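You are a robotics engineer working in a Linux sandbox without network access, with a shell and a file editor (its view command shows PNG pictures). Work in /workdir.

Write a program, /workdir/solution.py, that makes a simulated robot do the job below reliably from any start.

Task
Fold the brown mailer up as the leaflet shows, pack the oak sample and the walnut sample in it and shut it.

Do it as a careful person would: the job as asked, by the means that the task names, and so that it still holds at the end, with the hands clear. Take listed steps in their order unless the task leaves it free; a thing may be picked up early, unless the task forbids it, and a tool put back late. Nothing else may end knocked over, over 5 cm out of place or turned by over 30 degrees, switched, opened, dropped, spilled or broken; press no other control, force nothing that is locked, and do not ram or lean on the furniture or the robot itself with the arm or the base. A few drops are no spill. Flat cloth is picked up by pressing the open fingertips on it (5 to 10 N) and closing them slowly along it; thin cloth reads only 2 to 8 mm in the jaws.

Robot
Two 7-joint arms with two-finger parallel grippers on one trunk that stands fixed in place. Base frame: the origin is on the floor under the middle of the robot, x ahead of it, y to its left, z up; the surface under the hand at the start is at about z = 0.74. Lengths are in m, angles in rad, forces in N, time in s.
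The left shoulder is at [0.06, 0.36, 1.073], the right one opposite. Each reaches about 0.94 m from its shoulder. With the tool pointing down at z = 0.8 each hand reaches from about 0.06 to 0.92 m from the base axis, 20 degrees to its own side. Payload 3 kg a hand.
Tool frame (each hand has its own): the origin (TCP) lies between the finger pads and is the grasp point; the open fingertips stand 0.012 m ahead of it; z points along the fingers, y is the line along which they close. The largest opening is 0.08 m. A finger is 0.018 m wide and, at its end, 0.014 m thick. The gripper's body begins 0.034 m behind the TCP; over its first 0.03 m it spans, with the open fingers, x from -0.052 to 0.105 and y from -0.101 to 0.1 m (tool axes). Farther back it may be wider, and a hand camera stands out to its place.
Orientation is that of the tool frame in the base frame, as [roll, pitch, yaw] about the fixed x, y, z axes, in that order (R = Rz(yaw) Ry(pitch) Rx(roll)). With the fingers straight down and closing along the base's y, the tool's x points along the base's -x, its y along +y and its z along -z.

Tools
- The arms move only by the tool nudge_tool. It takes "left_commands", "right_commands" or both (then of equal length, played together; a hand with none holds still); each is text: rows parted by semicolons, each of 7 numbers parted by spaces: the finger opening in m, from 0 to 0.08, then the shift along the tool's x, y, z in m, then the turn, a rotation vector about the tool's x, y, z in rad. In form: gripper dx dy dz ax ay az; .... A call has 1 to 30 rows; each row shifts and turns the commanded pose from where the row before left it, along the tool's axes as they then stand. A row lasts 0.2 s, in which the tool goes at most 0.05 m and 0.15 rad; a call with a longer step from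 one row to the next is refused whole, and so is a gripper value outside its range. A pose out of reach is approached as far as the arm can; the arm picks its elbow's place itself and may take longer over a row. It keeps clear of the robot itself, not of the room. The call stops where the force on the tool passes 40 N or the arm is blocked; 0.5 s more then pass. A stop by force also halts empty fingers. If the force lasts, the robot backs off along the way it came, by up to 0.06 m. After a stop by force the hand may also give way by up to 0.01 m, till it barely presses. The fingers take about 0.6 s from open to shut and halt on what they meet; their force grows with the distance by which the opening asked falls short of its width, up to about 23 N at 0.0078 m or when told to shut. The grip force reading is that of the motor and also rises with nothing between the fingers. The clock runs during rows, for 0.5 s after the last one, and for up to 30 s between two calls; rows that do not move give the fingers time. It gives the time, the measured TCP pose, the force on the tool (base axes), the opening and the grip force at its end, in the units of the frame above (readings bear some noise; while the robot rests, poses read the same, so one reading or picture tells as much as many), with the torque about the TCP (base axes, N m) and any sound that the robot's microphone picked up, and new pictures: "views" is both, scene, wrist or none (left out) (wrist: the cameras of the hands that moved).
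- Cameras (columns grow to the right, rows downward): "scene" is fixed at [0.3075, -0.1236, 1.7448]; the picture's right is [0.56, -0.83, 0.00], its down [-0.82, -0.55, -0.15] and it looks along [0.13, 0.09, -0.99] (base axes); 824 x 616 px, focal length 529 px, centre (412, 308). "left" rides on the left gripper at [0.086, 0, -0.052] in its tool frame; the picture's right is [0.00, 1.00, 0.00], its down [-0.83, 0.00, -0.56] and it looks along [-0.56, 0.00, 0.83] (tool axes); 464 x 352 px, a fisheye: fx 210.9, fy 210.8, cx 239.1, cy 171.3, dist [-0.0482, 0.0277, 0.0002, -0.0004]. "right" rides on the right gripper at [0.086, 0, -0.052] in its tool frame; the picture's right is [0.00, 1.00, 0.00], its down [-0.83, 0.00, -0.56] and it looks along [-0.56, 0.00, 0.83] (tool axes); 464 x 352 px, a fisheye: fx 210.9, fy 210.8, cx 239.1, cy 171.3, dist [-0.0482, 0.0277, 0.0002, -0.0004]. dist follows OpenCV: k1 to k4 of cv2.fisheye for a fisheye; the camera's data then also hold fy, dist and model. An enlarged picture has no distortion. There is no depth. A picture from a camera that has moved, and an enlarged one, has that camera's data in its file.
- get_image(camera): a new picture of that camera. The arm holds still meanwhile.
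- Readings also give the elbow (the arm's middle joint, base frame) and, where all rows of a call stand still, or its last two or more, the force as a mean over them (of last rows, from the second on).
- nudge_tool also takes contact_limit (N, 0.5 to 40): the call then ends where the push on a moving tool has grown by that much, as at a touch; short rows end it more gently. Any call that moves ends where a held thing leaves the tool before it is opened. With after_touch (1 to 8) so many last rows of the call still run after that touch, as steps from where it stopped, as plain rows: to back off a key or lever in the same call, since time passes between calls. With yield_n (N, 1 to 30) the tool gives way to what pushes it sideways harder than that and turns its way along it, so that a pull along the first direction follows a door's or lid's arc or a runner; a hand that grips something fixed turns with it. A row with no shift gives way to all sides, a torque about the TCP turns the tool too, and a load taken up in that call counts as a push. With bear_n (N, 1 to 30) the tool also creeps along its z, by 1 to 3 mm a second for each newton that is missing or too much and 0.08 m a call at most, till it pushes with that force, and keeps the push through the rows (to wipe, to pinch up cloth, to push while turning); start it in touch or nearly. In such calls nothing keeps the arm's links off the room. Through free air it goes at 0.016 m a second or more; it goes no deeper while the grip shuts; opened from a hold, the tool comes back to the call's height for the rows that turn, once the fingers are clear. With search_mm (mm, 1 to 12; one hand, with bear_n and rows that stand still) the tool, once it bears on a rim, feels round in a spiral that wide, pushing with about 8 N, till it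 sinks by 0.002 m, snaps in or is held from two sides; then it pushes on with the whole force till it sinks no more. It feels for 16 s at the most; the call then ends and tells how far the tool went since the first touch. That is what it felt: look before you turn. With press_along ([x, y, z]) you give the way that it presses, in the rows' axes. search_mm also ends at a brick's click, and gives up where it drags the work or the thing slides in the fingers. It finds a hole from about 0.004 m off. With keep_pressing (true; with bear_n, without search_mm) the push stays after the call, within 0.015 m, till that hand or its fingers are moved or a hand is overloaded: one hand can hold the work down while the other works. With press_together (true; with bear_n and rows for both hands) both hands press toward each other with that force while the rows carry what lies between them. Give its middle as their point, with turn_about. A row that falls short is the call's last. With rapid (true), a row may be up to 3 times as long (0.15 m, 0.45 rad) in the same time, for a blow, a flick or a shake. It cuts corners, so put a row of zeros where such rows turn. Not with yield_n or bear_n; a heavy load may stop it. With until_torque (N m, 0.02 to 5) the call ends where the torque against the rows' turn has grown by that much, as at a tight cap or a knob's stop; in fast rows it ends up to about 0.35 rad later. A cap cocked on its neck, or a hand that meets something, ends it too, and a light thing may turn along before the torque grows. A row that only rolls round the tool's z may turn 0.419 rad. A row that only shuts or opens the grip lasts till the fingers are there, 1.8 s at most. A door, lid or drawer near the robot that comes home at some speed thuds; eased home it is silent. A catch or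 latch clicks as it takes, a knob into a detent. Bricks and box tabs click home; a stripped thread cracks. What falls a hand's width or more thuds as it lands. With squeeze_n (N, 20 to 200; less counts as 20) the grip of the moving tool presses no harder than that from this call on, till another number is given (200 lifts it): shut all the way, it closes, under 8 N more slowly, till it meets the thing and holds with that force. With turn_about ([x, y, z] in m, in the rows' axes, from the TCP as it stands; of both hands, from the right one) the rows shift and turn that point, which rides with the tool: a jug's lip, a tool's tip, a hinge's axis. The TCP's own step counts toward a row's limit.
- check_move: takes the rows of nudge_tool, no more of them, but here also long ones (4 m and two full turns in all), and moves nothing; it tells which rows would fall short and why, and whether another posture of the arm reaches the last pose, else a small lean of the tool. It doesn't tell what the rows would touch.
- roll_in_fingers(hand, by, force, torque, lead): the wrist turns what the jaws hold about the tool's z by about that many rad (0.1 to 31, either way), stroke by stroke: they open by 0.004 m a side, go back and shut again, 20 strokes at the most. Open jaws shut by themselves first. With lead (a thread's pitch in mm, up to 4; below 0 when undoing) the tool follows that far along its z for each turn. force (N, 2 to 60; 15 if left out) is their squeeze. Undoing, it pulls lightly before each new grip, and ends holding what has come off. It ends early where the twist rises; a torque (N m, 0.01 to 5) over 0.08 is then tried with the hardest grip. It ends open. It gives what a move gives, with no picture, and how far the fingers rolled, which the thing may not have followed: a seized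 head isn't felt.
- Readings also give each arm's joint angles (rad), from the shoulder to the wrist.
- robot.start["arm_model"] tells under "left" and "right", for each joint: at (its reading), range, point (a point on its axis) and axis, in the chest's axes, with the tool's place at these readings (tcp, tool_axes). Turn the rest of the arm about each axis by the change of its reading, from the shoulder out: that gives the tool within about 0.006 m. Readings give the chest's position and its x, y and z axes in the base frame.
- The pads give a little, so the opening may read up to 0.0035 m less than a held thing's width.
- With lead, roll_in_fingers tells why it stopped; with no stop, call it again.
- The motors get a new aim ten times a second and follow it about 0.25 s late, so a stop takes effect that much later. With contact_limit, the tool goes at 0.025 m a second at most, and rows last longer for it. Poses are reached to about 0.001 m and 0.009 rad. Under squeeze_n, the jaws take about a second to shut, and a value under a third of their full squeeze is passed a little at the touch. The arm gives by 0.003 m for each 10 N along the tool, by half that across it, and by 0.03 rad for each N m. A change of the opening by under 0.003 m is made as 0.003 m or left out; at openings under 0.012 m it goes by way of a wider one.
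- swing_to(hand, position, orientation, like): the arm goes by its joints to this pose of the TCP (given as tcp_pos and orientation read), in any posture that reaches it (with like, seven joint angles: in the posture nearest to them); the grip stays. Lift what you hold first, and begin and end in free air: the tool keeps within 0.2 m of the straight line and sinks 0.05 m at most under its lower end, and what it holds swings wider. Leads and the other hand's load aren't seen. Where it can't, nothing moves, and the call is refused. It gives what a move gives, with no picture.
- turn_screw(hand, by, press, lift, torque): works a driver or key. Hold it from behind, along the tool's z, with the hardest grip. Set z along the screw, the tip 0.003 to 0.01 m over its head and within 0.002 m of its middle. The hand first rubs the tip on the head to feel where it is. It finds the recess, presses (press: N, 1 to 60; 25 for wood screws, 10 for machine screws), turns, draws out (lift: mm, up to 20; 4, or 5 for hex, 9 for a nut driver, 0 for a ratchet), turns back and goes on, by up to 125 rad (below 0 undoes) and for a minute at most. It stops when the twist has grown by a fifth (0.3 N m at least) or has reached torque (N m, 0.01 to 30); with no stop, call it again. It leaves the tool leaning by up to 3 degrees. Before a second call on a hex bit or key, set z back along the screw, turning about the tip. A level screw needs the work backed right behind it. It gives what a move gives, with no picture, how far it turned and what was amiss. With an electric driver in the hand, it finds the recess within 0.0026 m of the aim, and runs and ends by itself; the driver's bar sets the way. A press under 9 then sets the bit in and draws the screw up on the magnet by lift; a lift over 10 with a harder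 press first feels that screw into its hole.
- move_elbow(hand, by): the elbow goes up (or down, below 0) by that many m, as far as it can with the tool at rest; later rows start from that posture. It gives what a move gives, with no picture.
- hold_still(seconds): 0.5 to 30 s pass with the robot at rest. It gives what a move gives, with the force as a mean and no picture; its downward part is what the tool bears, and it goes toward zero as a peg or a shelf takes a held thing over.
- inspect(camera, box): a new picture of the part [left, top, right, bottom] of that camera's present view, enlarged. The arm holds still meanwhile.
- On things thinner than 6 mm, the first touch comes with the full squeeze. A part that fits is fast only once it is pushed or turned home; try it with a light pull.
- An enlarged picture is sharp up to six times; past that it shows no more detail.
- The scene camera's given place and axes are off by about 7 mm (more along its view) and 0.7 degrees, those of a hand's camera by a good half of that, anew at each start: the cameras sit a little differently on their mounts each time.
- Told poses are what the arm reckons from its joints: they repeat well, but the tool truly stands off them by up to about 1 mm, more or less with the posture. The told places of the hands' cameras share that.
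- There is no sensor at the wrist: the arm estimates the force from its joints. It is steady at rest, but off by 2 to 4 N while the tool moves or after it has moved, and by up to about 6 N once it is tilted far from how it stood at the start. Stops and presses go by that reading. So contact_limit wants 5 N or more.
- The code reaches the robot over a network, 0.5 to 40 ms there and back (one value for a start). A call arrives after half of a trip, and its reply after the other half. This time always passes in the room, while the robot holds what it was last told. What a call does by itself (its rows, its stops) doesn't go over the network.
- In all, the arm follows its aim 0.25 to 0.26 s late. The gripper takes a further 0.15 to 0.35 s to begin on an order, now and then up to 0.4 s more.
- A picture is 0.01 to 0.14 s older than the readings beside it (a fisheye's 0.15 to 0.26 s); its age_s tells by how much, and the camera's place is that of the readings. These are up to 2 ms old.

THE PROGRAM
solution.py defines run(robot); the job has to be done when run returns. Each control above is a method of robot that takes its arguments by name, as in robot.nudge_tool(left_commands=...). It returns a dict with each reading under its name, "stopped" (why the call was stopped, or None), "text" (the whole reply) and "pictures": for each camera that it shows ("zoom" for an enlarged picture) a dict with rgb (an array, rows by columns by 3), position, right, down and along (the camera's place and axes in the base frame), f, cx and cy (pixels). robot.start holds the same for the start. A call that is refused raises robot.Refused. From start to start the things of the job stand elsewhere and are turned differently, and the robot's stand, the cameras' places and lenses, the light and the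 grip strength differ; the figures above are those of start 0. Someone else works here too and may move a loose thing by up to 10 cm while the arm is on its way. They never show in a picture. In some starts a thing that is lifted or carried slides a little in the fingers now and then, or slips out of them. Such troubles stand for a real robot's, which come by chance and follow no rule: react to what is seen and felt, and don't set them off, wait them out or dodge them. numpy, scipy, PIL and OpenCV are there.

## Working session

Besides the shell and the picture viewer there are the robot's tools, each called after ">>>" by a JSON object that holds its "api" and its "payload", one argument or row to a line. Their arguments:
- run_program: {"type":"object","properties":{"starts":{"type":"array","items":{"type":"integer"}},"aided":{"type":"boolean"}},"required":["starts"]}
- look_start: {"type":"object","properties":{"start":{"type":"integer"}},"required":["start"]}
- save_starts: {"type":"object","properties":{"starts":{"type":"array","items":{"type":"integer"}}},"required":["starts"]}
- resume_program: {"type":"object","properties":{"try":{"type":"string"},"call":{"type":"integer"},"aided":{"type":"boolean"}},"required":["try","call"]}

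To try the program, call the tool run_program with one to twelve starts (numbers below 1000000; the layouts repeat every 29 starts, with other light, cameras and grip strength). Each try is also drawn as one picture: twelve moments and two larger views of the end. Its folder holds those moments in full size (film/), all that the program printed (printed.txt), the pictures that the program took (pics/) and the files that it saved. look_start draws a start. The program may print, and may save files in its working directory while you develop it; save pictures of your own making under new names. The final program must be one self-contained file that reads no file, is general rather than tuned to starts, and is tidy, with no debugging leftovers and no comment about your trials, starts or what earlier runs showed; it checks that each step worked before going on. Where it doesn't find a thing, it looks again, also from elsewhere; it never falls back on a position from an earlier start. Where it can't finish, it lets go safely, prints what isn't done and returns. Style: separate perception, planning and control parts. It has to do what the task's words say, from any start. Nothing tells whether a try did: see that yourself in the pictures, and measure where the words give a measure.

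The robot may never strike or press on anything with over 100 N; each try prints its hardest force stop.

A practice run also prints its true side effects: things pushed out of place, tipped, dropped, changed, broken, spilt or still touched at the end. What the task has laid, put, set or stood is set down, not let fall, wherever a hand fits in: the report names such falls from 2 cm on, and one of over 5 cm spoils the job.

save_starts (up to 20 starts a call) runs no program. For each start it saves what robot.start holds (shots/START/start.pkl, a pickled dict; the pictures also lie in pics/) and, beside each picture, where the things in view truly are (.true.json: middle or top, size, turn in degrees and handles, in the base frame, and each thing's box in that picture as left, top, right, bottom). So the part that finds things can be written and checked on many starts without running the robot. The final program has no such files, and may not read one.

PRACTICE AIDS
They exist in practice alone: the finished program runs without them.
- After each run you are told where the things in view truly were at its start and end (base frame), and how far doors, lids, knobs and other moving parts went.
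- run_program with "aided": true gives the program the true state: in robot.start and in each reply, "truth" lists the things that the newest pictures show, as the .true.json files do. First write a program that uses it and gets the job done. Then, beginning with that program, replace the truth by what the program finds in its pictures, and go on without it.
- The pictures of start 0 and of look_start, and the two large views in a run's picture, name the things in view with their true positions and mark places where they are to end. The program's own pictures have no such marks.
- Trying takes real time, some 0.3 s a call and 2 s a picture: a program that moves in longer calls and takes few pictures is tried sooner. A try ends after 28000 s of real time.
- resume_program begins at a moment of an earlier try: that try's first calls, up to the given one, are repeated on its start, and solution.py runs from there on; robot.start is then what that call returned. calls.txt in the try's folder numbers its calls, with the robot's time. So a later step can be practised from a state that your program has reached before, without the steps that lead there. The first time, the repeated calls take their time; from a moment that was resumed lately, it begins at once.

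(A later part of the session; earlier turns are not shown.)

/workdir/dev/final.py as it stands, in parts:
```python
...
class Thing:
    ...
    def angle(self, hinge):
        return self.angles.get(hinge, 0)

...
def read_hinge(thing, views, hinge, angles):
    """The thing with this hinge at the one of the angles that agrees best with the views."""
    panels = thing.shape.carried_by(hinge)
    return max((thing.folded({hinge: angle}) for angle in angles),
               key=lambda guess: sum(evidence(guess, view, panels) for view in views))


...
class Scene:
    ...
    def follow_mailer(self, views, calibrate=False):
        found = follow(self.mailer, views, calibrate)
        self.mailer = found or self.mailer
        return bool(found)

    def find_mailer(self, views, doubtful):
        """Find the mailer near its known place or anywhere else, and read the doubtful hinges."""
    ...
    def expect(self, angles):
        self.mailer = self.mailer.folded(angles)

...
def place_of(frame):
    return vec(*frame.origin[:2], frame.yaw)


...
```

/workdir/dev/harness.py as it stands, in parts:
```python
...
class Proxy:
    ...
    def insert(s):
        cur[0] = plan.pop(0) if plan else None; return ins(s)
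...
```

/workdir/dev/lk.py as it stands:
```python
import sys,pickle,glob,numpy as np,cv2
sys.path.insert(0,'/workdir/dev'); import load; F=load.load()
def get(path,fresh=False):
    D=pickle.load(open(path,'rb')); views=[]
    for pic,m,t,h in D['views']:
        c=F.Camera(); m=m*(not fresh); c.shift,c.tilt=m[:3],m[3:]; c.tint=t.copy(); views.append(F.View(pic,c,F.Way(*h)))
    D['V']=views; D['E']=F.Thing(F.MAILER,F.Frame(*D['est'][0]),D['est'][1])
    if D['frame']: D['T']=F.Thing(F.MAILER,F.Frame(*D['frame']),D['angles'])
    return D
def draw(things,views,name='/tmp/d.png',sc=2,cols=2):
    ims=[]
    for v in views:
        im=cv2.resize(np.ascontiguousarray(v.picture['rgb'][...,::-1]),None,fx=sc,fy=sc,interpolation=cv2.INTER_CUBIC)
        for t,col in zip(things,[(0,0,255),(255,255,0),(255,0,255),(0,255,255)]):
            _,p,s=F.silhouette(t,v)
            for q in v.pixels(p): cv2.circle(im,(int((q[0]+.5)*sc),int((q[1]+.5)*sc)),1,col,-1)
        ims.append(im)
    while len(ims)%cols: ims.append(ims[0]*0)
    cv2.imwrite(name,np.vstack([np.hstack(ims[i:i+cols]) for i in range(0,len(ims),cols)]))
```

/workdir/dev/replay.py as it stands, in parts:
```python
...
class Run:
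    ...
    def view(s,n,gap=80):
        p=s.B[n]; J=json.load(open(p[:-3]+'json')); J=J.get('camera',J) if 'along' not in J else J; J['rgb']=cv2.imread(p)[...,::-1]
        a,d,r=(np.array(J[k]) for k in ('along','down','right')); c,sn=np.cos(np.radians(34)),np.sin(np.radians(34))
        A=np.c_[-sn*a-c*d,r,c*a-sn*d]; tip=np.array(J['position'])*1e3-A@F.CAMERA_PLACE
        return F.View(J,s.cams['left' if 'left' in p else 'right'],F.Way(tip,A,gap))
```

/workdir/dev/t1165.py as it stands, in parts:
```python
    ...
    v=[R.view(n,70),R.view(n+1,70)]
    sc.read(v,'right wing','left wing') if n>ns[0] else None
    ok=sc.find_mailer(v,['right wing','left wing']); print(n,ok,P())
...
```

```bash
cd /workdir && cat src/p3_paths.py; cat dev/replay.py; cat dev/build.py; cat dev/ed.py
```

```text
# ======================================================================================
# Planning: the hands' poses for each fold, in the mailer's frame, for a worker on the right
# ======================================================================================

MID = CARD / 2
LID_HINGE = vec(0, 57.5, 62.5)
LID, TUCK = 109.6, 53.9                     # their lengths


def ramp(x, xs, ys):
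    return float(np.interp(x, xs, ys))


def leaning(angle, toward, camera):
    """The axes of a hand that leans toward one azimuth, with its camera on the side of another."""
    upright = np.c_[heading(camera), heading(camera - 90), -Z]
    return rotation(heading(toward + 90), angle) @ upright


def by_corner(point, axes, x=0, y=0, gap=0):
    """The pose that puts the spot (x, y) of the fingertips' end on the point."""
    return Way(point - axes[:, 0] * x - axes[:, 1] * y, axes, gap)


def by_back(point, axes, direction, gap=0):
    """The end of the finger's back that looks along the direction is on the point."""
    return by_corner(point, axes, 0, (FINGER_Y + gap / 2) * np.sign(axes[:, 1] @ direction), gap)


def by_lead(point, axes, direction, gap=0):
    """The fingertip corner that stands out farthest along the direction is on the point."""
    x, y, _ = np.sign(direction @ axes)
    return by_corner(point, axes, FINGER_X * x, (FINGER_Y + gap / 2) * y, gap)


def standing(u, v, axes, gap):
    """The fingertips stand on the flat card."""
    return Way(vec(u, v, by_lead(CARD * Z, axes, -Z, gap).tip[2]), axes, gap)


def chain(hinge, outward, lengths, angles):
    """The end of a row of panels, the last one's direction and the normal of its inner face."""
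    slopes = np.cumsum(angles)
    end = hinge + sum(length * (outward * cos(slope) + Z * sin(slope)) for length, slope in zip(lengths, slopes))
    return end, outward * cos(slopes[-1]) + Z * sin(slopes[-1]), Z * cos(slopes[-1]) - outward * sin(slopes[-1])


def past_edge(axes, along, turned):
    """The way in which a fingertip overlaps an edge: along the finger at first, then down the panel's face."""
    share = ramp(turned, (0, 15), (0, 1))
    return (1 - share) * axes[:, 2] - share * along


def lip(hinge, outward, length, angle, preload, lean):
    """A finger's back presses on a free edge and lifts it by friction."""
    end, along, normal = chain(hinge, outward, [length], [angle])
    axes = leaning(lean, -90 * outward[1], 0)
    return by_back(end + MID * normal - preload * along + CARD * axes[:, 2], axes, -outward)


def side_hold(u, v=0, gap=70):
    """The open fingers pin a flat panel on the left."""
    return standing(-u, v, leaning(20, 180, 180), gap)


def wall_grip(u, z, angle, lean, gap):
    """The jaws stand round the front wall. They lean along it, as square pads can cling to the card."""
    along = vec(0, -cos(angle), sin(angle))
    return Way(vec(u, -56.5, MID) + (z - MID) * along, rotation(X, 90 - angle) @ leaning(lean, 0, 0), gap)


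def nook_pose(corner, camera, clearance):
    """The shut fingertips stand just over the bench, in an inner corner of the flat blank's outline."""
    outward = vec(*np.sign(corner), 0)
    return by_lead(vec(*corner, .7) + clearance * outward, leaning(0, 0, camera), -outward)


def lookout(x, y):
    """A pose in the base frame from which the hand's camera sees the bench."""
    return Way(vec(x, y, 1080), leaning(20, 0, 180), 80)


LOOKOUTS = [(lookout(450, 300), lookout(450, -130)), (lookout(400, 420), lookout(400, -330)),
            (lookout(600, 220), lookout(600, -200))]
CALIBRATION_POSES = [Way(vec(190, -40, 300), leaning(0, 0, -90), 80), Way(vec(190, 0, 190), leaning(15, 180, -30), 80),
                     Way(vec(150, 50, 100), leaning(0, 0, 30), 80)]
BASE_HOLD = standing(-25, 15, leaning(42, 90, -90), 0)
FRONT_HINGE = vec(42, -56.5, MID)


def front_lip(angle, preload):
    return lip(FRONT_HINGE, -Y, 60.3, angle, preload, 10)


def front_push(angle, preload=5, overlap=0):
    """The finger gets under the front wall's edge and pushes it over."""
    axes = leaning(ramp(angle, (50, 100, 130, 145), (0, 33, 33, 26)), -90, 0)
    end, along, normal = chain(FRONT_HINGE, -Y, [60.3], [angle])
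    on_edge = end - preload * along + overlap * axes[:, 2]
    on_face = FRONT_HINGE + ramp(angle, (75, 130), (50, 48)) * along
    share = ramp(angle, (62, 75), (0, 1))
    return by_back((1 - share) * on_edge + share * on_face - MID * normal, axes, Y)


def tuck_lip(angle, preload):
    return lip(vec(25, 227.1, MID), Y, TUCK, angle, preload, 14)


def back_chain(u, angles, length=61 + LID + TUCK):
    """A point on the back wall, lid and tuck flap, so far along them."""
    lengths = np.clip(length - vec(0, 61, 61 + LID), 0, (61, LID, TUCK))
    return chain(vec(u, 56.5, MID), Y, lengths, angles)


def back_hook(angle, preload, overlap=11, gap=36):
    """The outer finger's pad lifts the tuck flap's edge, and the lid and back wall with it."""
    axes = leaning(10, 90, 0)
    lid, tuck = ramp(angle, (0, 12, 25), (0, 13, 20)), ramp(angle, (0, 5, 15), (17, 26, 29))
    end, _, normal = back_chain(0, (angle, lid, tuck))
    return by_corner(end - MID * normal - preload * Y + overlap * axes[:, 2], axes, 0, -gap / 2, gap)


def back_pinch(angle, gap=0):
    """The jaws hold the tuck flap while the back wall stands at this angle."""
    lid, slope = ramp(angle, (24, 70), (20, 14)), ramp(angle, (24, 60, 110), (80, 90, 104))
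    end, along, _ = back_chain(0, (angle, lid, slope - angle - lid))
    return Way(end - 15 * along, leaning(90 - slope, 90, 0), gap)


def back_push(angle, preload=0):
    """The fingertips push from behind, ever nearer to the back wall's crease."""
    angles = angle, ramp(angle, (50, 110, 140, 160), (10, 14, 8, 0)), ramp(angle, (50, 110, 140), (3, 10, 0))
    lean = ramp(angle, (70, 140, 165), (28, 25, 12))
    if angle <= 90:
        end, along, normal = back_chain(15, angles)
        end = end - preload * Y + 20 * past_edge(leaning(lean, 90, -90), along, sum(angles) + lean - 85)
    else:
        end, _, normal = back_chain(15, angles, ramp(angle, (90, 130, 160), (204.5, 94.5, 56.5)))
    axes = rotation(Y, 12) @ leaning(lean, 90, -90)
    return by_corner(end - MID * normal, axes, FINGER_X, ramp(angle, (100, 130), (0, -FINGER_Y * np.sign(axes[2, 1]))))


def back_ear(angle):
    """One open finger turns the back ear in, while the hand turns with it."""
    gap, turn = 72, min(angle, 90)
    axes = rotation(Z, -turn) @ leaning(ramp(angle, (15, 60, 100, 146), (28, 16, 16, 21)), 0, 0)
    crease = vec(89.8, ramp(angle, (0, 90, 110, 146), (62, 58.5, 59, 62.5)), ramp(angle, (90, 146), (31, 36)))
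    touch = crease + ramp(angle, (90, 150), (32, 42)) * heading(-angle) + MID * heading(90 - angle)
    return Way(touch + FINGER_X * heading(-turn) - gap / 2 * heading(90 - turn), axes, gap)


def front_ear(angle):
    axes = rotation(X, ramp(angle, (0, 90, 140), (8, 0, -6))) @ leaning(17, 0, -90)
    radius, x = (ramp(angle, (0, 90), (42, 40)), -1) if angle <= 90 else (ramp(angle, (90, 146), (22, 32)), 1)
    touch = vec(89.8, -58.3, 29) + radius * heading(angle) + MID * heading(angle - 90)
    return by_corner(touch, axes, FINGER_X * x, FINGER_Y)


def lid_nudge(v):
    """The fingers stand behind the upright tuck flap."""
    return Way(vec(40, v, 205), leaning(0, 0, -90), 0)


def side_push(outer, roll, preload, overlap, lean, gap=0, v=-2):
    """A finger's back bears on the side wall's end; roll is the sum of the two creases over the outer wall."""
    end, along, normal = chain(vec(93.3, v, MID), X, (61, 6.8, 57.7), (outer, .6 * roll, .4 * roll))
    axes = leaning(lean, 180, -90)
    touch = end + ramp(outer + roll, (20, 60), (MID, -MID)) * normal - preload * along
    return by_back(touch + overlap * past_edge(axes, along, outer + roll - lean - 75), axes, -X, gap)


def side_lip(roll, preload):
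    return side_push(roll / 10, roll, preload, ramp(roll, (30, 50), (CARD, 6)), 12)


def side_lift(outer):
    return side_push(outer, ramp(outer, (0, 15, 70, 91), (22, 31, 34, 40)), 0, ramp(outer, (45, 70, 91), (12, 22, 19)),
                     ramp(outer, (0, 15, 35, 65, 85), (-15, -28, -28, -10, 0)),
                     ramp(outer, (40, 86), (0, 60)), ramp(outer, (30, 80), (-2, -9)))


def side_roll(roll):
    return side_push(91, roll, 0, ramp(roll, (40, 90), (18, 6)), 0, 60, -9)


def straddle(u, z, gap):
    """One finger is outside the side wall, the other within the box."""
    return Way(vec(u, -9, z), leaning(0, 0, -90), gap)


def lid_axes(angle):
    """The direction of the lid or tuck flap, by its angle from the upright, and its outer normal."""
    return vec(0, -sin(angle), cos(angle)), vec(0, cos(angle), sin(angle))


def wing_push(angle, clearance=0):
    """The front finger folds the wing while the rear one stays behind the lid."""
    along, normal = lid_axes(7)
    radius = ramp(angle, (110, 150), (41, 37))
    out = radius * cos(angle) + MID * sin(angle) + FINGER_X * sin(20)
    pad = radius * sin(angle) - MID * cos(angle) - ramp(angle, (72, 98), (FINGER_Y, 0)) - clearance
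    gap = max(pad + 2.5, 0)
    tip = LID_HINGE + 58 * along + (82 + out) * X + (gap / 2 - pad) * normal
    return Way(tip, rotation(X, 7) @ leaning(70, 0, 180), gap)


BACK_STOP = by_lead(vec(-68, 58, 48), leaning(44, 150, 140), -Y, 80)


def on_tuck(lid, tuck, distance):
    """A point of the tuck flap's outer face, so far from its crease."""
    along, normal = lid_axes(lid + tuck)
    return LID_HINGE - 15 * X + LID * lid_axes(lid)[0] + distance * along + MID * normal


def tuck_press(lid, tuck):
    """The shut fingertips bear on the tuck flap's free edge, later on its face."""
    tip = on_tuck(lid, tuck, TUCK) if lid + tuck < 90 else on_tuck(lid, tuck, TUCK - FINGER_Y) - FINGER_Y * Y
    return Way(tip, leaning(0, 0, 0), 0)


def tuck_fork(lid, tuck, lean, gap):
    """The front fingertip rests on the tuck flap, the rear one stands behind the lid."""
    edge = FINGER_Y if lid + tuck - lean < 90 else 0
    return by_corner(on_tuck(lid, tuck, 30 + edge), leaning(lean, -90, 0), 0, gap / 2 + edge, gap)


def lid_press(lid, gap=66):
    """The rear fingertip rests on the lid."""
    return by_corner(on_tuck(lid, 0, -30), leaning(32, -90, 0), 0, -gap / 2, gap)


GRIP_OFFSET, GRIP_HEIGHT = 24, 6            # a sample is held so far from its middle and its underside
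CARRY_HEIGHT = 46


def stretch(points):
    """How far the right arm has to reach out."""
    return np.linalg.norm(points[..., :2] - SHOULDERS[1], axis=-1)


def sample_grip(place, like=None, offset=GRIP_OFFSET):
    """The jaws stand round a sample, toward its nearer end or the same as before. All is in the base frame."""
    usual = np.degrees(np.arctan2(like.axes[1, 0], like.axes[0, 0])) if like else 210
    azimuth = wrap(place.yaw - usual, 180) + usual
    lean = ramp(stretch(place.origin), (NEAR_REACH - 60, NEAR_REACH - 10), (-8, 4))
    return Way(place.origin + offset * heading(azimuth) + GRIP_HEIGHT * Z, leaning(lean, azimuth, azimuth), 68)


def sample_touch(place):
    """The shut fingertips reach out to the nearest part of a sample's top. All is in the base frame."""
    shoulder = vec(*SHOULDERS[1], 0)
    spot = place.point(place.local(shoulder).clip((-36, -14, SAMPLE.thickness), (36, 14, SAMPLE.thickness)))
    azimuth = np.degrees(np.arctan2(spot[1] - shoulder[1], spot[0] - shoulder[0]))
    return by_corner(spot, leaning(40, azimuth + 180, azimuth), -FINGER_X)


def sample_carry(u, v, z, gap=0):
    return Way(vec(u, v, z), leaning(4, -90, -90), gap)
"""views out of an unaided run's pictures"""
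import sys,glob,json,re; sys.path.insert(0,'/workdir/dev')
from lk import *
np.set_printoptions(precision=1,suppress=True,linewidth=200)
class Run:
    def __init__(s,d):
        s.C=[l.split() for l in open('/workdir/runs/%s/calls.txt'%d) if l[0].isdigit()]; s.names=''.join(c[3][0] for c in s.C)
        P=[p for p in sorted(glob.glob('/workdir/runs/%s/pics/*.png'%d)) if '/000_' not in p]
        s.B=dict(zip([int(c[0]) for c in s.C if c[3]=='get_image'],P)); s.cams={h:F.Camera() for h in F.HANDS}
        k=s.names.index('nhggnhggnhgg'); s.cal=k; first=min(s.B); s.view(first),s.view(first+1)
        V=[s.view(k+i) for i in (3,4,7,8,11,12)]; F.learn_shift(V[::2]); F.learn_shift(V[1::2])
        s.sc=F.Scene(None); s.sc.set_height(740.3); s.sc.find_mailer([s.view(first),s.view(first+1)],[]); s.sc.follow_mailer(V,True)
    def view(s,n,gap=80):
        p=s.B[n]; J=json.load(open(p[:-3]+'json')); J=J.get('camera',J) if 'along' not in J else J; J['rgb']=cv2.imread(p)[...,::-1]
        a,d,r=(np.array(J[k]) for k in ('along','down','right')); c,sn=np.cos(np.radians(34)),np.sin(np.radians(34))
        A=np.c_[-sn*a-c*d,r,c*a-sn*d]; tip=np.array(J['position'])*1e3-A@F.CAMERA_PLACE
        return F.View(J,s.cams['left' if 'left' in p else 'right'],F.Way(tip,A,gap))
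import sys; sys.path.insert(0,'/workdir/dev'); import load
# build.py final | build.py "python statements that set OPT"
a=sys.argv[1] if len(sys.argv)>1 else ''
s=load.source()
if a!='final': s+=open('/workdir/dev/harness.py').read().replace('#OPTIONS',a)
compile(s,'solution.py','exec'); open('/workdir/solution.py','w').write(s); print(len(s.splitlines()),'lines')
import glob
def sub(old,new,count=1):
    hits=[f for f in sorted(glob.glob('/workdir/src/p*.py')) if old in open(f).read()]
    assert len(hits)==1,(hits,old[:80])
    s=open(hits[0]).read(); assert count==0 or s.count(old)==count,(s.count(old),old[:80])
    open(hits[0],'w').write(s.replace(old,new))
def cut(first,upto,new=''):
    hits=[f for f in sorted(glob.glob('/workdir/src/p*.py')) if first in open(f).read()]
    assert len(hits)==1,(hits,first[:80])
    s=open(hits[0]).read(); assert s.count(first)==1; i=s.index(first); j=s.index(upto,i+len(first)) if upto else len(s)
    open(hits[0],'w').write(s[:i]+new+s[j:])
```

```bash
cd /workdir && cat src/p4_places.py; sed -n 440,500p runs/118_start1165/calls.txt | cut -c1-170; cat runs/118_start1165/printed.txt
```

```text
# ======================================================================================
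# Planning: where on the bench to work
# ======================================================================================

class Bench:
    """Maps of how far each cell lies inside the bench's edges, and how far from any fixed obstacle."""

    def __init__(self, views, things):
        z = things[0].frame.origin[2]
        bare = cv2.morphologyEx(np.uint8(bare_bench(views, z)), cv2.MORPH_OPEN, np.ones((3, 3), np.uint8)) > 0
        free = np.any([bare, *(footprint(thing, 20) for thing in things)], 0)
        _, blobs, sizes, _ = cv2.connectedComponentsWithStats(np.uint8(~free))
        labels = cv2.connectedComponents(np.uint8(free | (sizes[blobs, cv2.CC_STAT_AREA] < 15)))[1]
        free = labels == labels[map_cells(things[0].frame.origin)]
        top = self.hull(free & bare)
        toward_robot = top.copy()
        toward_robot[0, abs(MAP_Y) < 150] = True
        self.inside = self.depth(top)
        self.room = self.depth(free | ((self.inside < 15) & ((self.inside > -45) | self.hull(toward_robot))))

    @staticmethod
    def hull(mask):
        filled = np.zeros(mask.shape, np.uint8)
        return cv2.fillConvexPoly(filled, cv2.convexHull(cv2.findNonZero(np.uint8(mask))), 1) > 0

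    @staticmethod
    def depth(mask):
        inner, outer = (cv2.distanceTransform(np.uint8(m), cv2.DIST_L2, 5) for m in (mask, ~mask))
        return (inner - outer) * CELL


def placed_at(points, places):
    """Where the mailer-frame points lie, for each of the places (x, y, yaw)."""
    places = np.asarray(places, float)[..., None, :]
    u, v = np.asarray(points, float)[:, :2].T
    c, s = cos(places[..., 2]), sin(places[..., 2])
    return np.stack([places[..., 0] + c * u - s * v, places[..., 1] + s * u + c * v], -1)


def both_sides(*points):
    return np.array([(side * u, v) for u, v in points for side in (-1, 1)], float)


class Site(NamedTuple):
    """What a part of the work needs of its place, as points in the mailer's frame."""
    best: tuple             # the x, y and yaw that suit the arms, and how far each may stray
    slack: tuple
    borne: np.ndarray       # these must be over the bench
    low: np.ndarray         # these must be clear of the samples
    wide: np.ndarray        # and these too of all else
    far: list               # the left arm and the right must reach these


BLANK = Thing(MAILER, Frame(np.zeros(3), 0)).rim()[::4, :2]
BLANK_MIDDLE = vec(0, 50, 0)
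BOX_OUTLINE = both_sides((97, -60), (97, 0), (97, 60), (32, -60), (32, 60))
FLAT_SITE = Site(best=(420, 100, -88), slack=(70, 50, 9),
                 borne=both_sides((185, 0), (185, 60), (85, -80), (60, 300)),
                 low=np.r_[BLANK, both_sides((45, 315), (75, -165))],
                 wide=np.r_[both_sides((0, 350), (45, 350)), [(290, -25), (290, 25)]],
                 far=[(0, 305), (70, 135)])
BOX_SITE = Site(best=(520, 60, -90), slack=(35, 55, 8),
                borne=both_sides((185, -55), (185, 55)),
                low=np.r_[BLANK[abs(BLANK[:, 1]) < 60],
                          both_sides((262, 0), (200, 110), (200, -110), (180, 180), (90, 180))],
                wide=np.r_[both_sides((290, -30), (290, 30), (345, -25), (345, 25)), [(-150, 205), (-70, 205)]],
                far=[(-70, 140), (40, 90)])


def shortfall(field, points, places, margin):
    return np.maximum(margin - field[map_cells(placed_at(points, places))].min(-1), 0)


def room_round(thing):
    return Bench.depth(~footprint(thing))


def choose_place(bench, samples, site):
    """The x, y and yaw that best suit the arms, the bench and the samples."""
    places = lattice(range(330, 640, 10), range(-80, 260, 10), range(-104, -55, 4)).reshape(-1, 3)
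    cost = (((places - site.best) / site.slack) ** 2).sum(1)
    cost += (shortfall(bench.inside, site.borne, places, 5) / 3) ** 2
    cost += (shortfall(bench.room, np.r_[site.low, site.wide], places, 15) / 3) ** 2
    reach = np.linalg.norm(placed_at(site.far, places) - SHOULDERS, axis=-1)
    cost += (np.maximum(reach - EASY_REACH, 0) ** 2).sum(1) / 9
    for sample in samples:
        cost += .7 * (shortfall(room_round(sample), site.low, places, 20) > 0)
    return places[cost.argmin()]


OPEN_BOX = np.array([(97, -60, 60, 65), (133, 35, 65, 168), (82, 20, 62, 232)])     # parts: right, front, back, top


def choose_packing_place(bench, samples, hand_outline, start):
    """The nearest place for the open box at which the hand can take a sample and draw it out to the right."""
    places = place_of(start) + lattice(range(-100, 101, 10), range(-100, 101, 10), [0]).reshape(-1, 3)
    shifts = (places - place_of(start)) @ start.axes
    u, v, z = np.moveaxis(start.local(hand_outline) - shifts[:, None], -1, 0)[..., None]
    right, front, back, top = OPEN_BOX.T
    overlap = np.where(z < top, np.min([right - u, v - front, back - v], 0), -np.inf).max((1, 2))
    cost = np.linalg.norm(shifts, axis=1) + 10 * np.maximum(overlap + 18, 0)
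    cost += 30 * np.maximum(stretch(placed_at([(-30, -25)], places))[:, 0] - EASY_REACH - 10, 0)
    cost += 10 * (shortfall(bench.inside, BOX_OUTLINE, places, 5) + shortfall(bench.room, BOX_OUTLINE, places, 40))
    for sample in samples:
        cost += 10 * shortfall(room_round(sample), BOX_OUTLINE, places, 10)
    return places[cost.argmin()]


def place_of(frame):
    return vec(*frame.origin[:2], frame.yaw)


def frame_at(place, z):
    return Frame(vec(*place[:2], z), place[2])


def slide(corners, step):
    """Places along a route through the corners, on which the blank's middle goes in straight lines."""
    def middle(yaw):
        return vec(*(rotation(Z, yaw) @ BLANK_MIDDLE)[:2], 0)

    spots, route = [corner + middle(corner[2]) for corner in corners], [corners[0]]
    for a, b in zip(spots, spots[1:]):
        count = int((np.linalg.norm((b - a)[:2]) + 3 * abs(b - a)[2]) / step) + 2
        route += [spot - middle(spot[2]) for spot in np.linspace(a, b, count)[1:]]
    return np.array(route)


CAGES = [np.array([(side * u, v), (-side * 141.6, -57.6)])[::order]     # opposite inner corners, left hand's first
         for u, v in ((141.6, 57.6), (82.4, 220)) for side in (-1, 1) for order in (-1, 1)]
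HAND_ROOM = 135                             # what a gripper's body needs round such a corner


def can_cage(bench, corners, route, room):
    """At which places of the route the arms reach these corners, clear of each other and with so much room."""
    rays = placed_at(corners, route) - SHOULDERS
    reach = np.linalg.norm(rays, axis=-1)
    arms = SHOULDERS[:, None] + rays[:, :, None] * np.linspace(.3, 1, 8)[:, None]
    apart = np.linalg.norm(arms[:, 0, :, None] - arms[:, 1, None], axis=-1).min((1, 2))
    roomy = shortfall(bench.room, corners, route, room) == 0
    return roomy & (apart > 175) & (reach.min(1) > 280) & (reach.max(1) < 775)


def choose_route(bench, samples, start, goal):
    """A route for the flat blank: straight, or with the turn made at a better spot."""
    turn = wrap(goal[2] - start[2])
    options = []
    for yaw in [start[2] + turn] + [start[2] + turn - 360 * np.sign(turn)] * int(abs(turn) > 135):
        end = vec(*goal[:2], yaw)
        options.append([start, end])
        for spot in lattice(range(340, 640, 20), range(0, 300, 30)).reshape(-1, 2):
            ends = [vec(*spot - (rotation(Z, a) @ BLANK_MIDDLE)[:2], a) for a in (start[2], yaw)]
            options.append([start, *ends, end])
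    rooms = [room_round(sample) for sample in samples]

    def gaps(route, room):
        caged = np.array([can_cage(bench, cage, route, room) for cage in CAGES])
        return (~(caged[:, 1:] & caged[:, :-1]).any(0)).sum()

    def cost(corners):
        route = slide(corners, 20)
        lack = shortfall(bench.room, BLANK, route, 15) + shortfall(bench.inside, [BLANK_MIDDLE], route, 120)
        return (len(route) + (lack ** 2).sum() + 300 * gaps(route, 0) + 6 * gaps(route, HAND_ROOM)
                + sum(25 * shortfall(room, BLANK, route, 15).any() for room in rooms))

    return slide(min(options, key=cost), 8)


def choose_stroke(bench, route):
    """The cage that goes farthest along the route, the side for each hand's camera, and that part of the route.

    A cage with room all round for the grippers' bodies is preferred.
    """
    for room in (HAND_ROOM, HAND_ROOM - 15, HAND_ROOM - 40, 0):
        counts = [np.argmin([*can_cage(bench, cage, route, room), False]) for cage in CAGES]
        if max(counts) >= min(len(route), 8):
            break
    corners, route = CAGES[np.argmax(counts)], route[:max(counts)]
    if len(route) < 2:
        raise Trouble("the blank lies out of reach")
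    midway = route[len(route) // 2]
    rays = placed_at(corners, midway) - SHOULDERS
    cameras = np.degrees(np.arctan2(rays[:, 1], rays[:, 0])) + (135, 225) - midway[2]
    return corners, np.rint(cameras / 90) * 90, route


def swept(points, places):
    mask = np.zeros((len(MAP_X), len(MAP_Y)), bool)
    mask[map_cells(placed_at(points, places))] = True
    return mask


def narrowest(room, start, ends):
    """The least room on the straight way to each cell of the map."""
    return room[map_cells(start + np.linspace(0, 1, 8)[1:, None, None, None] * (ends - start))].min(0)


def nearest_spot(start, lacks, cost=0):
    """The nearest cell of the map at which the lacks are small."""
    points = map_points(start[2])
    cost = cost + np.linalg.norm(points - start, axis=-1) + (np.maximum(lacks, 0) ** 2).sum(0)
    return points[np.unravel_index(cost.argmin(), cost.shape)]


def choose_parking(bench, sample, others, work_area):
    """The nearest spot at the right that is clear of the work, with a free way to it."""
    start, points = sample.frame.origin, map_points(sample.frame.origin[2])
    lacks = [85 - Bench.depth(~work_area), 80 - bench.room, 60 - bench.inside, points[..., 1],
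             stretch(points) - EASY_REACH + 15, NEAR_REACH + 20 - stretch(points), 340 - points[..., 0],
             55 - narrowest(bench.room, start, points), *(85 - room_round(other) for other in others)]
    return nearest_spot(start, lacks, 3 * np.maximum(125 - bench.room, 0))


def choose_drag(bench, sample, others):
    """The shift along the bench that brings a far sample within easy reach, past all other things."""
    start, points = sample.frame.origin, map_points(sample.frame.origin[2])
    room = np.min([bench.room, bench.inside + 30, *map(room_round, others)], 0)
    return nearest_spot(start, [2 * (stretch(points) - EASY_REACH), 70 - narrowest(room, start, points)]) - start


# ======================================================================================
# Planning: the arms' postures
# ======================================================================================

class Arm:
    """The kinematics of one arm."""

    def __init__(self, start, hand):
        model, chest = start["arm_model"][hand], np.array(start["chest axes"])
        self.side = -1 if hand == "left" else 1
        self.zero, self.limits = np.array(model["at"]), np.array(model["range"])
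        self.pivots = (np.array(model["point"]) @ chest + start["chest position"]) * 1000
        self.axes = unit(np.array(model["axis"]) @ chest)
        self.tool = Rotation.from_matrix((np.array(model["tool_axes"]) @ chest).T).as_matrix()
        self.tip = (np.array(model["tcp"]) @ chest + start["chest position"]) * 1000 + TIP * self.tool[:, 2]

    def forward(self, joints):
        """The fingertips' place, the tool's axes, and the joints' pivots and axes."""
        turn, shift, pivots, axes = np.eye(3), np.zeros(3), [], []
        for pivot, axis, angle in zip(self.pivots, self.axes, np.degrees(joints - self.zero)):
            pivots.append(turn @ pivot + shift)
            axes.append(turn @ axis)
            turn = turn @ rotation(axis, angle)
            shift = pivots[-1] - turn @ pivot
        return turn @ self.tip + shift, turn @ self.tool, np.array(pivots), np.array(axes)

    def track(self, way, joints, like=None):
        """The joints that reach the pose by the least motion, or nearest to like, and the error left."""
        for count in range(60):
            tip, tool, pivots, axes = self.forward(joints)
            error = np.r_[way.tip - tip, 300 * tool @ turn_between(tool, way.axes)]
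            jacobian = np.r_[np.cross(axes, tip - pivots).T, 300 * axes.T]
            inverse = jacobian.T @ np.linalg.inv(jacobian @ jacobian.T + 10 * np.eye(6))
            step = inverse @ error
            if like is not None and count < 50:
                step += (np.eye(7) - inverse @ jacobian) @ (vec(.3, .1, .3, .1, .5, .1, 0) * (like - joints))
            elif abs(error).max() < .05:
                break
            joints = np.clip(joints + step * .3 / max(abs(step).max(), .3), *self.limits.T)
        return joints, np.linalg.norm(error)

    def posture(self, way, elbow):
        """The joints for a pose, with the elbow swung outward by about so many rad."""
        wrist = way.tip - 212 * way.axes[:, 2] - self.pivots[0]
        azimuth = self.side * np.arctan2(wrist[1], wrist[0])
        roll, middle = azimuth - self.side * np.arctan2(-way.axes[1, 0], -way.axes[0, 0]), self.limits[6].mean()
        like = vec(azimuth - elbow, .3, elbow, 2.2, 0, .7, middle + wrap(roll - middle, 2 * np.pi))
        return self.track(way, like, like)[0]

    def outline(self, way, elbow):
        """Points round the hand, the wrist and the forearm's end, at the height of their undersides."""
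        _, _, pivots, axes = self.forward(self.posture(way, elbow))
        ring = np.array([58 * heading(azimuth) - 50 * Z for azimuth in range(0, 360, 30)])
        hubs = pivots[4] + np.array([90 * axes[5], *np.outer((0, 60, 120), unit(pivots[3] - pivots[4]))])
        body = np.array([(x, side * y, -46) for side in (-1, 1)
                         for x, y in ((-52, 25), (-21, 101), (21, 101), (60, 50), (105, 22))])
        return np.vstack([way.tip + body @ way.axes.T, *(hub + ring for hub in hubs)])

    def prepare(self, entry, ways, elbow):
        """The joints at the entry pose from which the ways can be followed, well off the joints' ends."""
        def rated(change):
            first = joints = self.posture(ways[0], elbow + change)
            merit = .12
            for way in ways:
                joints, error = self.track(way, joints)
                merit = min(merit, abs(joints[:, None] - self.limits).min() - (error > 1) * error / 50)
            return merit - .05 * abs(change), first

        merit, joints = rated(0)
        if merit < .12:
            joints = max((rated(change) for change in (0, -.2, .2, -.4, .4, -.6)), key=lambda found: found[0])[1]
        for share in np.linspace(0, 1, 8)[1:]:
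            joints = self.track(entry._replace(tip=ways[0].tip + share * (entry.tip - ways[0].tip)), joints)[0]
        return joints
440 723.2 s nudge_tool
441 724.9 s nudge_tool
442 726.0 s nudge_tool
443 727.6 s nudge_tool
444 734.1 s nudge_tool
445 735.3 s nudge_tool
446 742.9 s hold_still
447 746.2 s nudge_tool
448 748.5 s nudge_tool
449 750.4 s nudge_tool
450 753.2 s nudge_tool
451 754.2 s hold_still
452 754.2 s get_image
453 754.2 s get_image
454 758.1 s swing_to
455 759.0 s swing_to
456 761.3 s nudge_tool
457 762.3 s hold_still
458 762.3 s get_image
459 762.3 s get_image
460 764.5 s nudge_tool
461 766.4 s nudge_tool
462 769.5 s nudge_tool
463 771.2 s nudge_tool
464 772.5 s nudge_tool
465 775.0 s nudge_tool
466 776.0 s hold_still
467 776.0 s get_image
468 776.0 s get_image
469 778.0 s swing_to
470 781.5 s swing_to
471 784.0 s nudge_tool
472 785.0 s hold_still
473 785.0 s get_image
474 785.1 s get_image
475 786.2 s nudge_tool
476 788.0 s nudge_tool
477 794.5 s nudge_tool
478 795.4 s nudge_tool
479 800.9 s hold_still
480 803.5 s nudge_tool
481 804.6 s nudge_tool
482 808.6 s nudge_tool
483 811.7 s nudge_tool
484 813.1 s nudge_tool
485 814.4 s nudge_tool
486 816.1 s nudge_tool
487 818.5 s swing_to
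488 822.0 s swing_to
489 823.0 s hold_still
490 823.1 s get_image
491 823.1 s get_image
492 827.0 s hold_still
493 827.1 s get_image
494 827.1 s get_image
495 829.3 s hold_still
496 829.3 s get_image
497 829.3 s get_image
498 831.4 s hold_still
499 831.4 s get_image
500 831.4 s get_image
Could not shut the lid: stopped in row 12 (right hand): the force on the tool passed its limit at 47 N (the readings are from after the stop); the commanded pose is now the measured one
Could not shut the lid: the mailer is turned so far that the arms would cross
Could not shut the lid: the mailer is turned so far that the arms would cross
Could not shut the lid: the mailer is turned so far that the arms would cross
Could not shut the lid: the mailer is turned so far that the arms would cross
Not done: shut the lid
```

```bash
cd /workdir && cat > dev/twing.py <<'E'
import sys; sys.path.insert(0,'/workdir/dev')
from replay import *
import os
SH={**{f"{s} {n}":90 for s in("left","right") for n in F.SIDE_HINGES},"front wall":89,"back wall":90,"lid":9,"tuck flap":2,"left wing":88,"right wing":88}
for d in sorted(glob.glob('/workdir/runs/'+sys.argv[1])):
    d=os.path.basename(d)
    try:
        R=Run(d); ns=sorted(R.B)
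        if '1165' in d: n=473
        else: n=ns[-4]
        prev=[k for k in ns if k<n][-2]
        R.sc.expect(SH)
        V0=[R.view(prev),R.view(prev+1)]
        ok=R.sc.find_mailer(V0,[])
        V=[R.view(n),R.view(n+1,0)]
        ok2=R.sc.follow_mailer(V)
        out=[]
        for W in (V0,V):
            m=R.sc.mailer
            out.append([F.read_hinge(m,W,h,np.arange(0,110,2)).angle(h) for h in("left wing","right wing")])
        print(d,n,ok,ok2,F.place_of(R.sc.mailer.frame),'lid',round(R.sc.mailer.angle('lid')),out,flush=True)
    except Exception as e: print(d,'err',repr(e))
E
python3 dev/twing.py '118_*' > dev/tw1.txt 2>&1 & python3 dev/twing.py '112_*' > dev/tw2.txt 2>&1; wait; cat dev/tw1.txt dev/tw2.txt; cat dev/harness.py | head -150
```

```text
118_start1163 462 True True [539.2 190.7 271.5] lid 7 [[np.int64(90), np.int64(90)], [np.int64(84), np.int64(94)]]
118_start1165 473 True True [517.9  56.  267.8] lid 9 [[np.int64(82), np.int64(74)], [np.int64(86), np.int64(90)]]
118_start1166 514 True True [524.5  59.2 266.9] lid 10 [[np.int64(88), np.int64(90)], [np.int64(88), np.int64(90)]]
118_start1167 461 True True [522.   98.  268.2] lid 8 [[np.int64(90), np.int64(86)], [np.int64(84), np.int64(88)]]
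118_start1169 387 True True [533.2  79.5 270. ] lid 9 [[np.int64(92), np.int64(88)], [np.int64(92), np.int64(86)]]
118_start1171 496 True True [508.   73.5 265.9] lid 10 [[np.int64(84), np.int64(86)], [np.int64(84), np.int64(94)]]
118_start1178 464 True True [525.7  40.2 268.9] lid 9 [[np.int64(92), np.int64(90)], [np.int64(92), np.int64(82)]]
118_start1180 428 True True [518.3  59.5 267.6] lid 9 [[np.int64(92), np.int64(92)], [np.int64(84), np.int64(94)]]
118_start1181 465 True True [515.7  52.5 264. ] lid 10 [[np.int64(90), np.int64(90)], [np.int64(90), np.int64(84)]]
118_start1186 427 True True [495.2 104.5 266.7] lid 7 [[np.int64(88), np.int64(88)], [np.int64(86), np.int64(88)]]
118_start873 591 True True [537.9 189.9 271.6] lid 7 [[np.int64(90), np.int64(88)], [np.int64(84), np.int64(86)]]
118_start891 469 True True [497.9  41.7 268. ] lid 9 [[np.int64(90), np.int64(88)], [np.int64(86), np.int64(92)]]
112_start873 434 True True [496.5 207.2 271.2] lid 4 [[np.int64(16), np.int64(4)], [np.int64(8), np.int64(4)]]
112_start882 497 True True [500.3  57.8 272.6] lid 10 [[np.int64(90), np.int64(90)], [np.int64(90), np.int64(86)]]
112_start884 382 True True [511.   63.2 270.2] lid 9 [[np.int64(90), np.int64(90)], [np.int64(86), np.int64(90)]]
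112_start885 474 True True [517.1  60.2 271.5] lid 8 [[np.int64(88), np.int64(86)], [np.int64(84), np.int64(88)]]
112_start888 491 True True [516.8  38.9 267.4] lid 12 [[np.int64(74), np.int64(86)], [np.int64(86), np.int64(84)]]
112_start889 407 True True [541.3  56.1 271. ] lid 11 [[np.int64(84), np.int64(90)], [np.int64(86), np.int64(90)]]
112_start890 491 True True [509.8  58.2 266.5] lid 9 [[np.int64(88), np.int64(90)], [np.int64(90), np.int64(86)]]
112_start891 193 True False [600.  611.5 180. ] lid -1 [[np.int64(0), np.int64(108)], [np.int64(0), np.int64(0)]]
112_start892 554 True True [499.   41.6 270.7] lid 9 [[np.int64(90), np.int64(92)], [np.int64(86), np.int64(92)]]
112_start893 429 True True [529.   63.2 266.6] lid 9 [[np.int64(92), np.int64(90)], [np.int64(84), np.int64(90)]]
112_start894 430 True True [528.9  99.2 267. ] lid 8 [[np.int64(88), np.int64(88)], [np.int64(84), np.int64(88)]]
112_start895 426 True True [501.2  71.9 274.2] lid 10 [[np.int64(90), np.int64(88)], [np.int64(84), np.int64(90)]]


# ---------------------------------------------------------------- development harness
import pickle, time, sys, os
np.set_printoptions(precision=1, suppress=True, linewidth=200)
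OPT = dict(oracle=False, until=None, resume=None, dump=True, hook=None)
#OPTIONS
T0 = time.time()
class Proxy:
    def __init__(s, robot):
        s.r = robot; s.start = robot.start; s.Refused = robot.Refused; s.n = 0; s.truth = {}; s.t = 0; s.note(robot.start)
    def note(s, r):
        t = r.get('truth') or []
        if isinstance(t, dict): t = t.get('things', t)
        for a in t: s.truth[a['name']] = dict(a, n=s.n)
        s.t = r.get('time', s.t)
    def __getattr__(s, k):
        f = getattr(s.r, k)
        def g(**kw):
            if k == 'nudge_tool' and OPT.get('split') and OPT['split'][0] <= s.n <= OPT['split'][1] and 'contact_limit' not in kw and not kw.get('_'):
                rows = {a: b.split(';') for a, b in kw.items() if a.endswith('commands')}; m = OPT['split'][2]; txt = ''
                for i in range(0, len(list(rows.values())[0]), m):
                    r = g(**{**kw, **{a: ';'.join(b[i:i + m]) for a, b in rows.items()}, '_': 1, 'views': OPT.get('views', 'wrist')}); txt += r['text'] + '\n'
                    fr = s.job.scene.mailer.frame
                    print('    ', s.n, *['%s %s F%s' % (h[0], fr.local(hand_pose(r, h).tip), np.array(r[h + '_force']) @ fr.axes) for h in HANDS], ' '.join('%s=%.0f' % (short(q), a) for q, a in sorted(s.angles(0).items()) if abs(a) > 1))
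                    if r['stopped']: break
                return dict(r, text=txt)
            kw.pop('_', 0)
            r = f(**kw); s.n += 1; s.note(r)
            if r.get('stopped') and 'as much as' not in r['stopped'] and 'left the tool' not in r['stopped'] or 'out of reach' in r['text']:
                fr = s.job.scene.mailer.frame
                print('   stop', s.n, (r['stopped'] or '')[:90], *['%s %s F%s q%s' % (h[0], fr.local(hand_pose(r, h).tip), np.array(r[h + '_force']) @ fr.axes, np.array(r[h + '_joint angles'])) for h in HANDS])
            elif r.get('stopped') and 'left the tool' in r['stopped'] and s.job.way_back: print('   lost', s.n, r['stopped'][:90])
            odd = [l for l in r['text'].split('\n') if not l.startswith(('time', 'left_', 'right_', 'chest', 'left joints', 'right joints', 'truth', 'stops so', 'stopped'))]
            if odd and k != 'get_image' and not r.get('stopped'): print('   note', s.n, ' | '.join(odd)[:200])
            return r
        return g
    def angles(s, age=99999):
        return {k[13:].replace('lid wing', 'wing'): a['now'] for k, a in s.truth.items() if 'now' in a and 'mailer' in k and s.n - a['n'] <= age}
    def frame(s):
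        m = s.truth.get('brown mailer')
        if not m: return None
        a = [(0, 0)]; b = [m['centre'][:2]]
        for k, p in MAILER.panels.items():
            t = s.truth.get('brown mailer ' + k.replace(' wing', ' lid wing'))
            if t and s.n - t['n'] < 3 and p.pivot and (p.parent == 'base' or t['pivot'][2] < .7425):
                v = {'ear': 87.8 * np.sign(p.outline[0][1]), 'ing': 170.8}.get(k[-3:], p.pivot[1]); a.append((p.pivot[0], v)); b.append(t['pivot'][:2])
        a = np.array(a, float); b = np.array(b) * 1e3; yaw = m['yaw']
        if len(a) > 2:
            A = a - a.mean(0); B = b - b.mean(0); yaw = np.degrees(np.arctan2((A[:, 0] * B[:, 1] - A[:, 1] * B[:, 0]).sum(), (A * B).sum()))
        return Frame(vec(*(b.mean(0) - rotation(Z, yaw)[:2, :2] @ a.mean(0)), 740.3), yaw)
def short(k): return k if k == 'lid' else ''.join(w[0] for w in k.split())
def pack(views): return [({k: v for k, v in w.picture.items() if k != 'truth'}, np.r_[w.camera.shift, w.camera.tilt], w.camera.tint.copy(), tuple(w.hand)) for w in views]
def drop_hook(job, P, plan):
    """plan: list of (u, z) thresholds or None, one for each insertion"""
    mv, ins, cur = job.rig.move, job.insert, [None]
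    def insert(s):
        cur[0] = plan.pop(0) if plan else None; return ins(s)
    def move(paths, step=40, carrying=False, **k):
        if cur[0] and carrying and job.way_back:
            rows = job.rig.rows(paths, 5)['right']; loc = [job.scene.mailer.frame.local(w.tip) for w in rows]
            hit = [i for i, p in enumerate(loc) if p[0] < cur[0][0] and abs(p[1]) < 60 and cur[0][1] < p[2] < cur[0][2]]
            if hit:
                cur[0] = None; mv({'right': rows[:hit[0] + 1:4] + [rows[hit[0]]]}, step, True); job.rig.release('right', 58); mv({'right': [job.rig.aim['right'].up(10)]})
                print('   DROP at', loc[hit[0]]); raise Trouble('dropped')
        return mv(paths, step, carrying, **k)
    job.rig.move, job.insert = move, insert
def fault_hook(job, P, share, seed=None):
    """abort the first attempt of some steps at a random move"""
    rng = np.random.default_rng(seed or int(abs(P.start['left_tcp_pos'][0] * 1e5 + P.start['left_tcp_pos'][1] * 1e7)))
    mv, att, left = job.rig.move, job.attempt, [None]
    counts = dict([('make', 9), ('lay', 6), ('fold the front', 12), ('raise', 10), ('fold the back', 16), ('fold the right e', 9), ('fold the left e', 9), ('roll', 24), ('pack', 13), ('fold', 12), ('shut', 10)])
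    def attempt(title, step):
        n = next((c for k, c in counts.items() if title.startswith(k)), 0)
        left[0] = int(rng.integers(1, n + 1)) if n and rng.random() < share and any(title.startswith(k) for k in OPT.get('only', [''])) else None
        return att(title, step)
    def move(paths, step=40, *a, **k):
        if left[0] is not None:
            left[0] -= 1
            if left[0] <= 0 and 'contact_limit' not in k:
                left[0] = None; rows = job.rig.rows(paths, step); n = len(next(iter(rows.values()))); m = int(rng.integers(1, n + 1))
                mv({h: w[:m] for h, w in rows.items()}, 45, *a, **k)
                for h in HANDS: job.rig.settle(h)
                import traceback; fr = [f for f in traceback.extract_stack() if f.name not in ('move', 'press', 'carry', 'set_gap', 'release')][-1]
                print('   FAULT', P.n, fr.name, (fr.line or str(fr.lineno))[:70], 'row %d/%d' % (m, n)); raise Trouble('injected')
        return mv(paths, step, *a, **k)
    job.rig.move, job.attempt = move, attempt
def seat_log(job, P):
    bear, wait = job.bear_on_side_wall, job.rig.wait
    def logged(gap, force, dwell, *a):
        def w(seconds):
            wait(seconds); h = job.hands.worker; job.rig.robot.get_image(camera=h); fr = job.scene.mailer.frame
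            print('   bear', P.n, gap, 'aim %.1f at %s F%s w%.1f' % (job.hands.here(h).tip[2], fr.local(job.rig.measured(h).tip), np.array(job.rig.reading[h + '_force']) @ fr.axes, job.rig.width(h)), job.rig.clicks, ' '.join('%s=%.0f' % (short(k), v) for k, v in P.angles(1).items() if h in k and 'wall' in k or k in ('front wall', 'back wall')))
        job.rig.wait = w
        try: bear(gap, force, dwell, *a)
        finally: job.rig.wait = wait
    job.bear_on_side_wall = logged
def run(robot):
    P = Proxy(robot)
    if OPT['resume']:
        S = pickle.load(open(OPT['resume'], 'rb')); P.start = {**S['start'], **robot.start}; P.n = S['n']; P.truth = S['truth']
    job = P.job = Job(P); sc = job.scene; cur = ['']; skip = 0
    if OPT['resume']:
        skip = S['index']; sc.mailer = Thing(MAILER, Frame(*S['frame']), S['angles']); sc.samples = [Thing(SAMPLE, Frame(*f)) for f in S['samples']]
        for h in HANDS: m, sc.cameras[h].tint = OPT.get('cams', S['cams'])[h]; sc.cameras[h].shift, sc.cameras[h].tilt = np.array(m[:3]), np.array(m[3:]); job.rig.aim[h] = Way(*S['aim'][h])
        job.bench = Bench.__new__(Bench); job.bench.__dict__.update(S['bench']); job.__dict__.update(S['job'])
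    look = sc.look
    def logged_look(hands=HANDS):
        v = look(hands); f = P.frame()
        if OPT['dump']: pickle.dump(dict(views=pack(v), truth=dict(P.truth), n=P.n, frame=f and tuple(f), angles=P.angles(), fresh=P.angles(2), step=cur[0], est=(tuple(sc.mailer.frame), sc.mailer.angles)), open('look_%03d.pkl' % P.n, 'wb'))
        if OPT['oracle']: sc.expect({k: a for k, a in P.angles(2).items() if k in MAILER.panels})
        return v
    sc.look = logged_look
    def err():
        f = P.frame()
        return '' if f is None else 'err %s %.1f' % (f.local(sc.mailer.frame.origin), wrap(sc.mailer.frame.yaw - f.yaw))
    fm = sc.follow_mailer
    def logged_follow(views, *a, **k):
        ok = fm(views, *a, **k); sp = support(sc.mailer, views); f = P.frame()
        if OPT.get('verbose', 1) or not ok or sp < .72 or (f and f.distance(sc.mailer.frame) > 2.5): print('   follow', P.n, ok, 'sup %.2f' % sp, err())
        return ok
    sc.follow_mailer = logged_follow
    global follow
    fo = follow
    def logged_f(thing, views, *a, **k):
        r = fo(thing, views, *a, **k)
        if thing.shape is SAMPLE:
            t = r or fit(thing, views); best = min([(np.linalg.norm(t.frame.origin[:2] - np.array(q['centre'][:2]) * 1e3), k, q) for k, q in P.truth.items() if 'sample' in k] or [(0, '', dict(centre=[0, 0], yaw=0))], key=lambda z: z[0])
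            if OPT.get('verbose', 1) or not r or best[0] > 4: print('   sample', P.n, bool(r), 'sup %.2f' % support(t, views), best[1][:3], t.frame.origin[:2] - np.array(best[2]['centre'][:2]) * 1e3, '%.1f' % wrap(t.frame.yaw - best[2]['yaw'], 90))
        elif not r: print('   (fit sup %.2f)' % support(fit(thing, views), views))
        return r
    follow = logged_f
    rd = sc.read
    def logged_read(views, *hinges):
        for hinge in hinges:
            rd(views, hinge); got = sc.mailer.angle(hinge); true = P.angles().get(hinge)
            if OPT.get('verbose', 1) or true is None or abs(got - true) > 7: print('   read', P.n, hinge, '%.0f' % got, 'true', true, '' if hinge in P.angles(2) else '(old)')
            if OPT['oracle'] and hinge in P.angles(2): sc.expect({hinge: true})
    sc.read = logged_read
    steps = list(job.steps()); job.steps = lambda: steps[skip:]; att = job.attempt; index = [skip]
    def logged_attempt(title, *a):
        cur[0] = title; ok = att(title, *a); index[0] += 1
        print('%s n%d t%.0f real%.0f %s at %s %s |' % (title, P.n, P.t, time.time() - T0, ok, place_of(sc.mailer.frame), err()), ' '.join('%s=%.0f' % (short(k), a) for k, a in sorted(P.angles().items()) if abs(a) > 1))
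        if title.startswith(('pack', 'shut')) and P.frame(): print('   samples', *['%s %s %.0f' % (k[:3], sc.mailer.frame.local(np.array(q['centre']) * 1e3), wrap(q['yaw'] - sc.mailer.frame.yaw - 90, 180)) for k, q in P.truth.items() if 'sample' in k])
        if title.startswith('choose'): print('   places', job.flat_place, job.box_place, [place_of(s.frame) for s in sc.samples])
        if title.startswith('calib'): print('   mounts', *[np.r_[c.shift, c.tilt] * (1, 1, 1, 1e3, 1e3, 1e3) for c in sc.cameras.values()], 'z', sc.height)
        sys.stdout.flush()
        if ok: pickle.dump(dict(start={k: P.start[k] for k in ('arm_model', 'chest axes', 'chest position')}, n=P.n, truth=P.truth, index=index[0], frame=tuple(sc.mailer.frame), angles=sc.mailer.angles,
            samples=[tuple(s.frame) for s in sc.samples], cams={h: (np.r_[c.shift, c.tilt], c.tint) for h, c in sc.cameras.items()}, aim={h: tuple(w) for h, w in job.rig.aim.items()}, bench=job.bench.__dict__ if job.bench else {},
            job={k: v for k, v in job.__dict__.items() if isinstance(v, (int, float, bool, np.ndarray, list, set, dict))}), open('state_%03d.pkl' % P.n, 'wb'))
```

>>> {"api": "save_starts", "payload": {
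  "starts": [1165]
}}

```text
shots/1165: start.pkl, pics/000_scene.true.json, pics/000_right.true.json, pics/000_left.true.json
```

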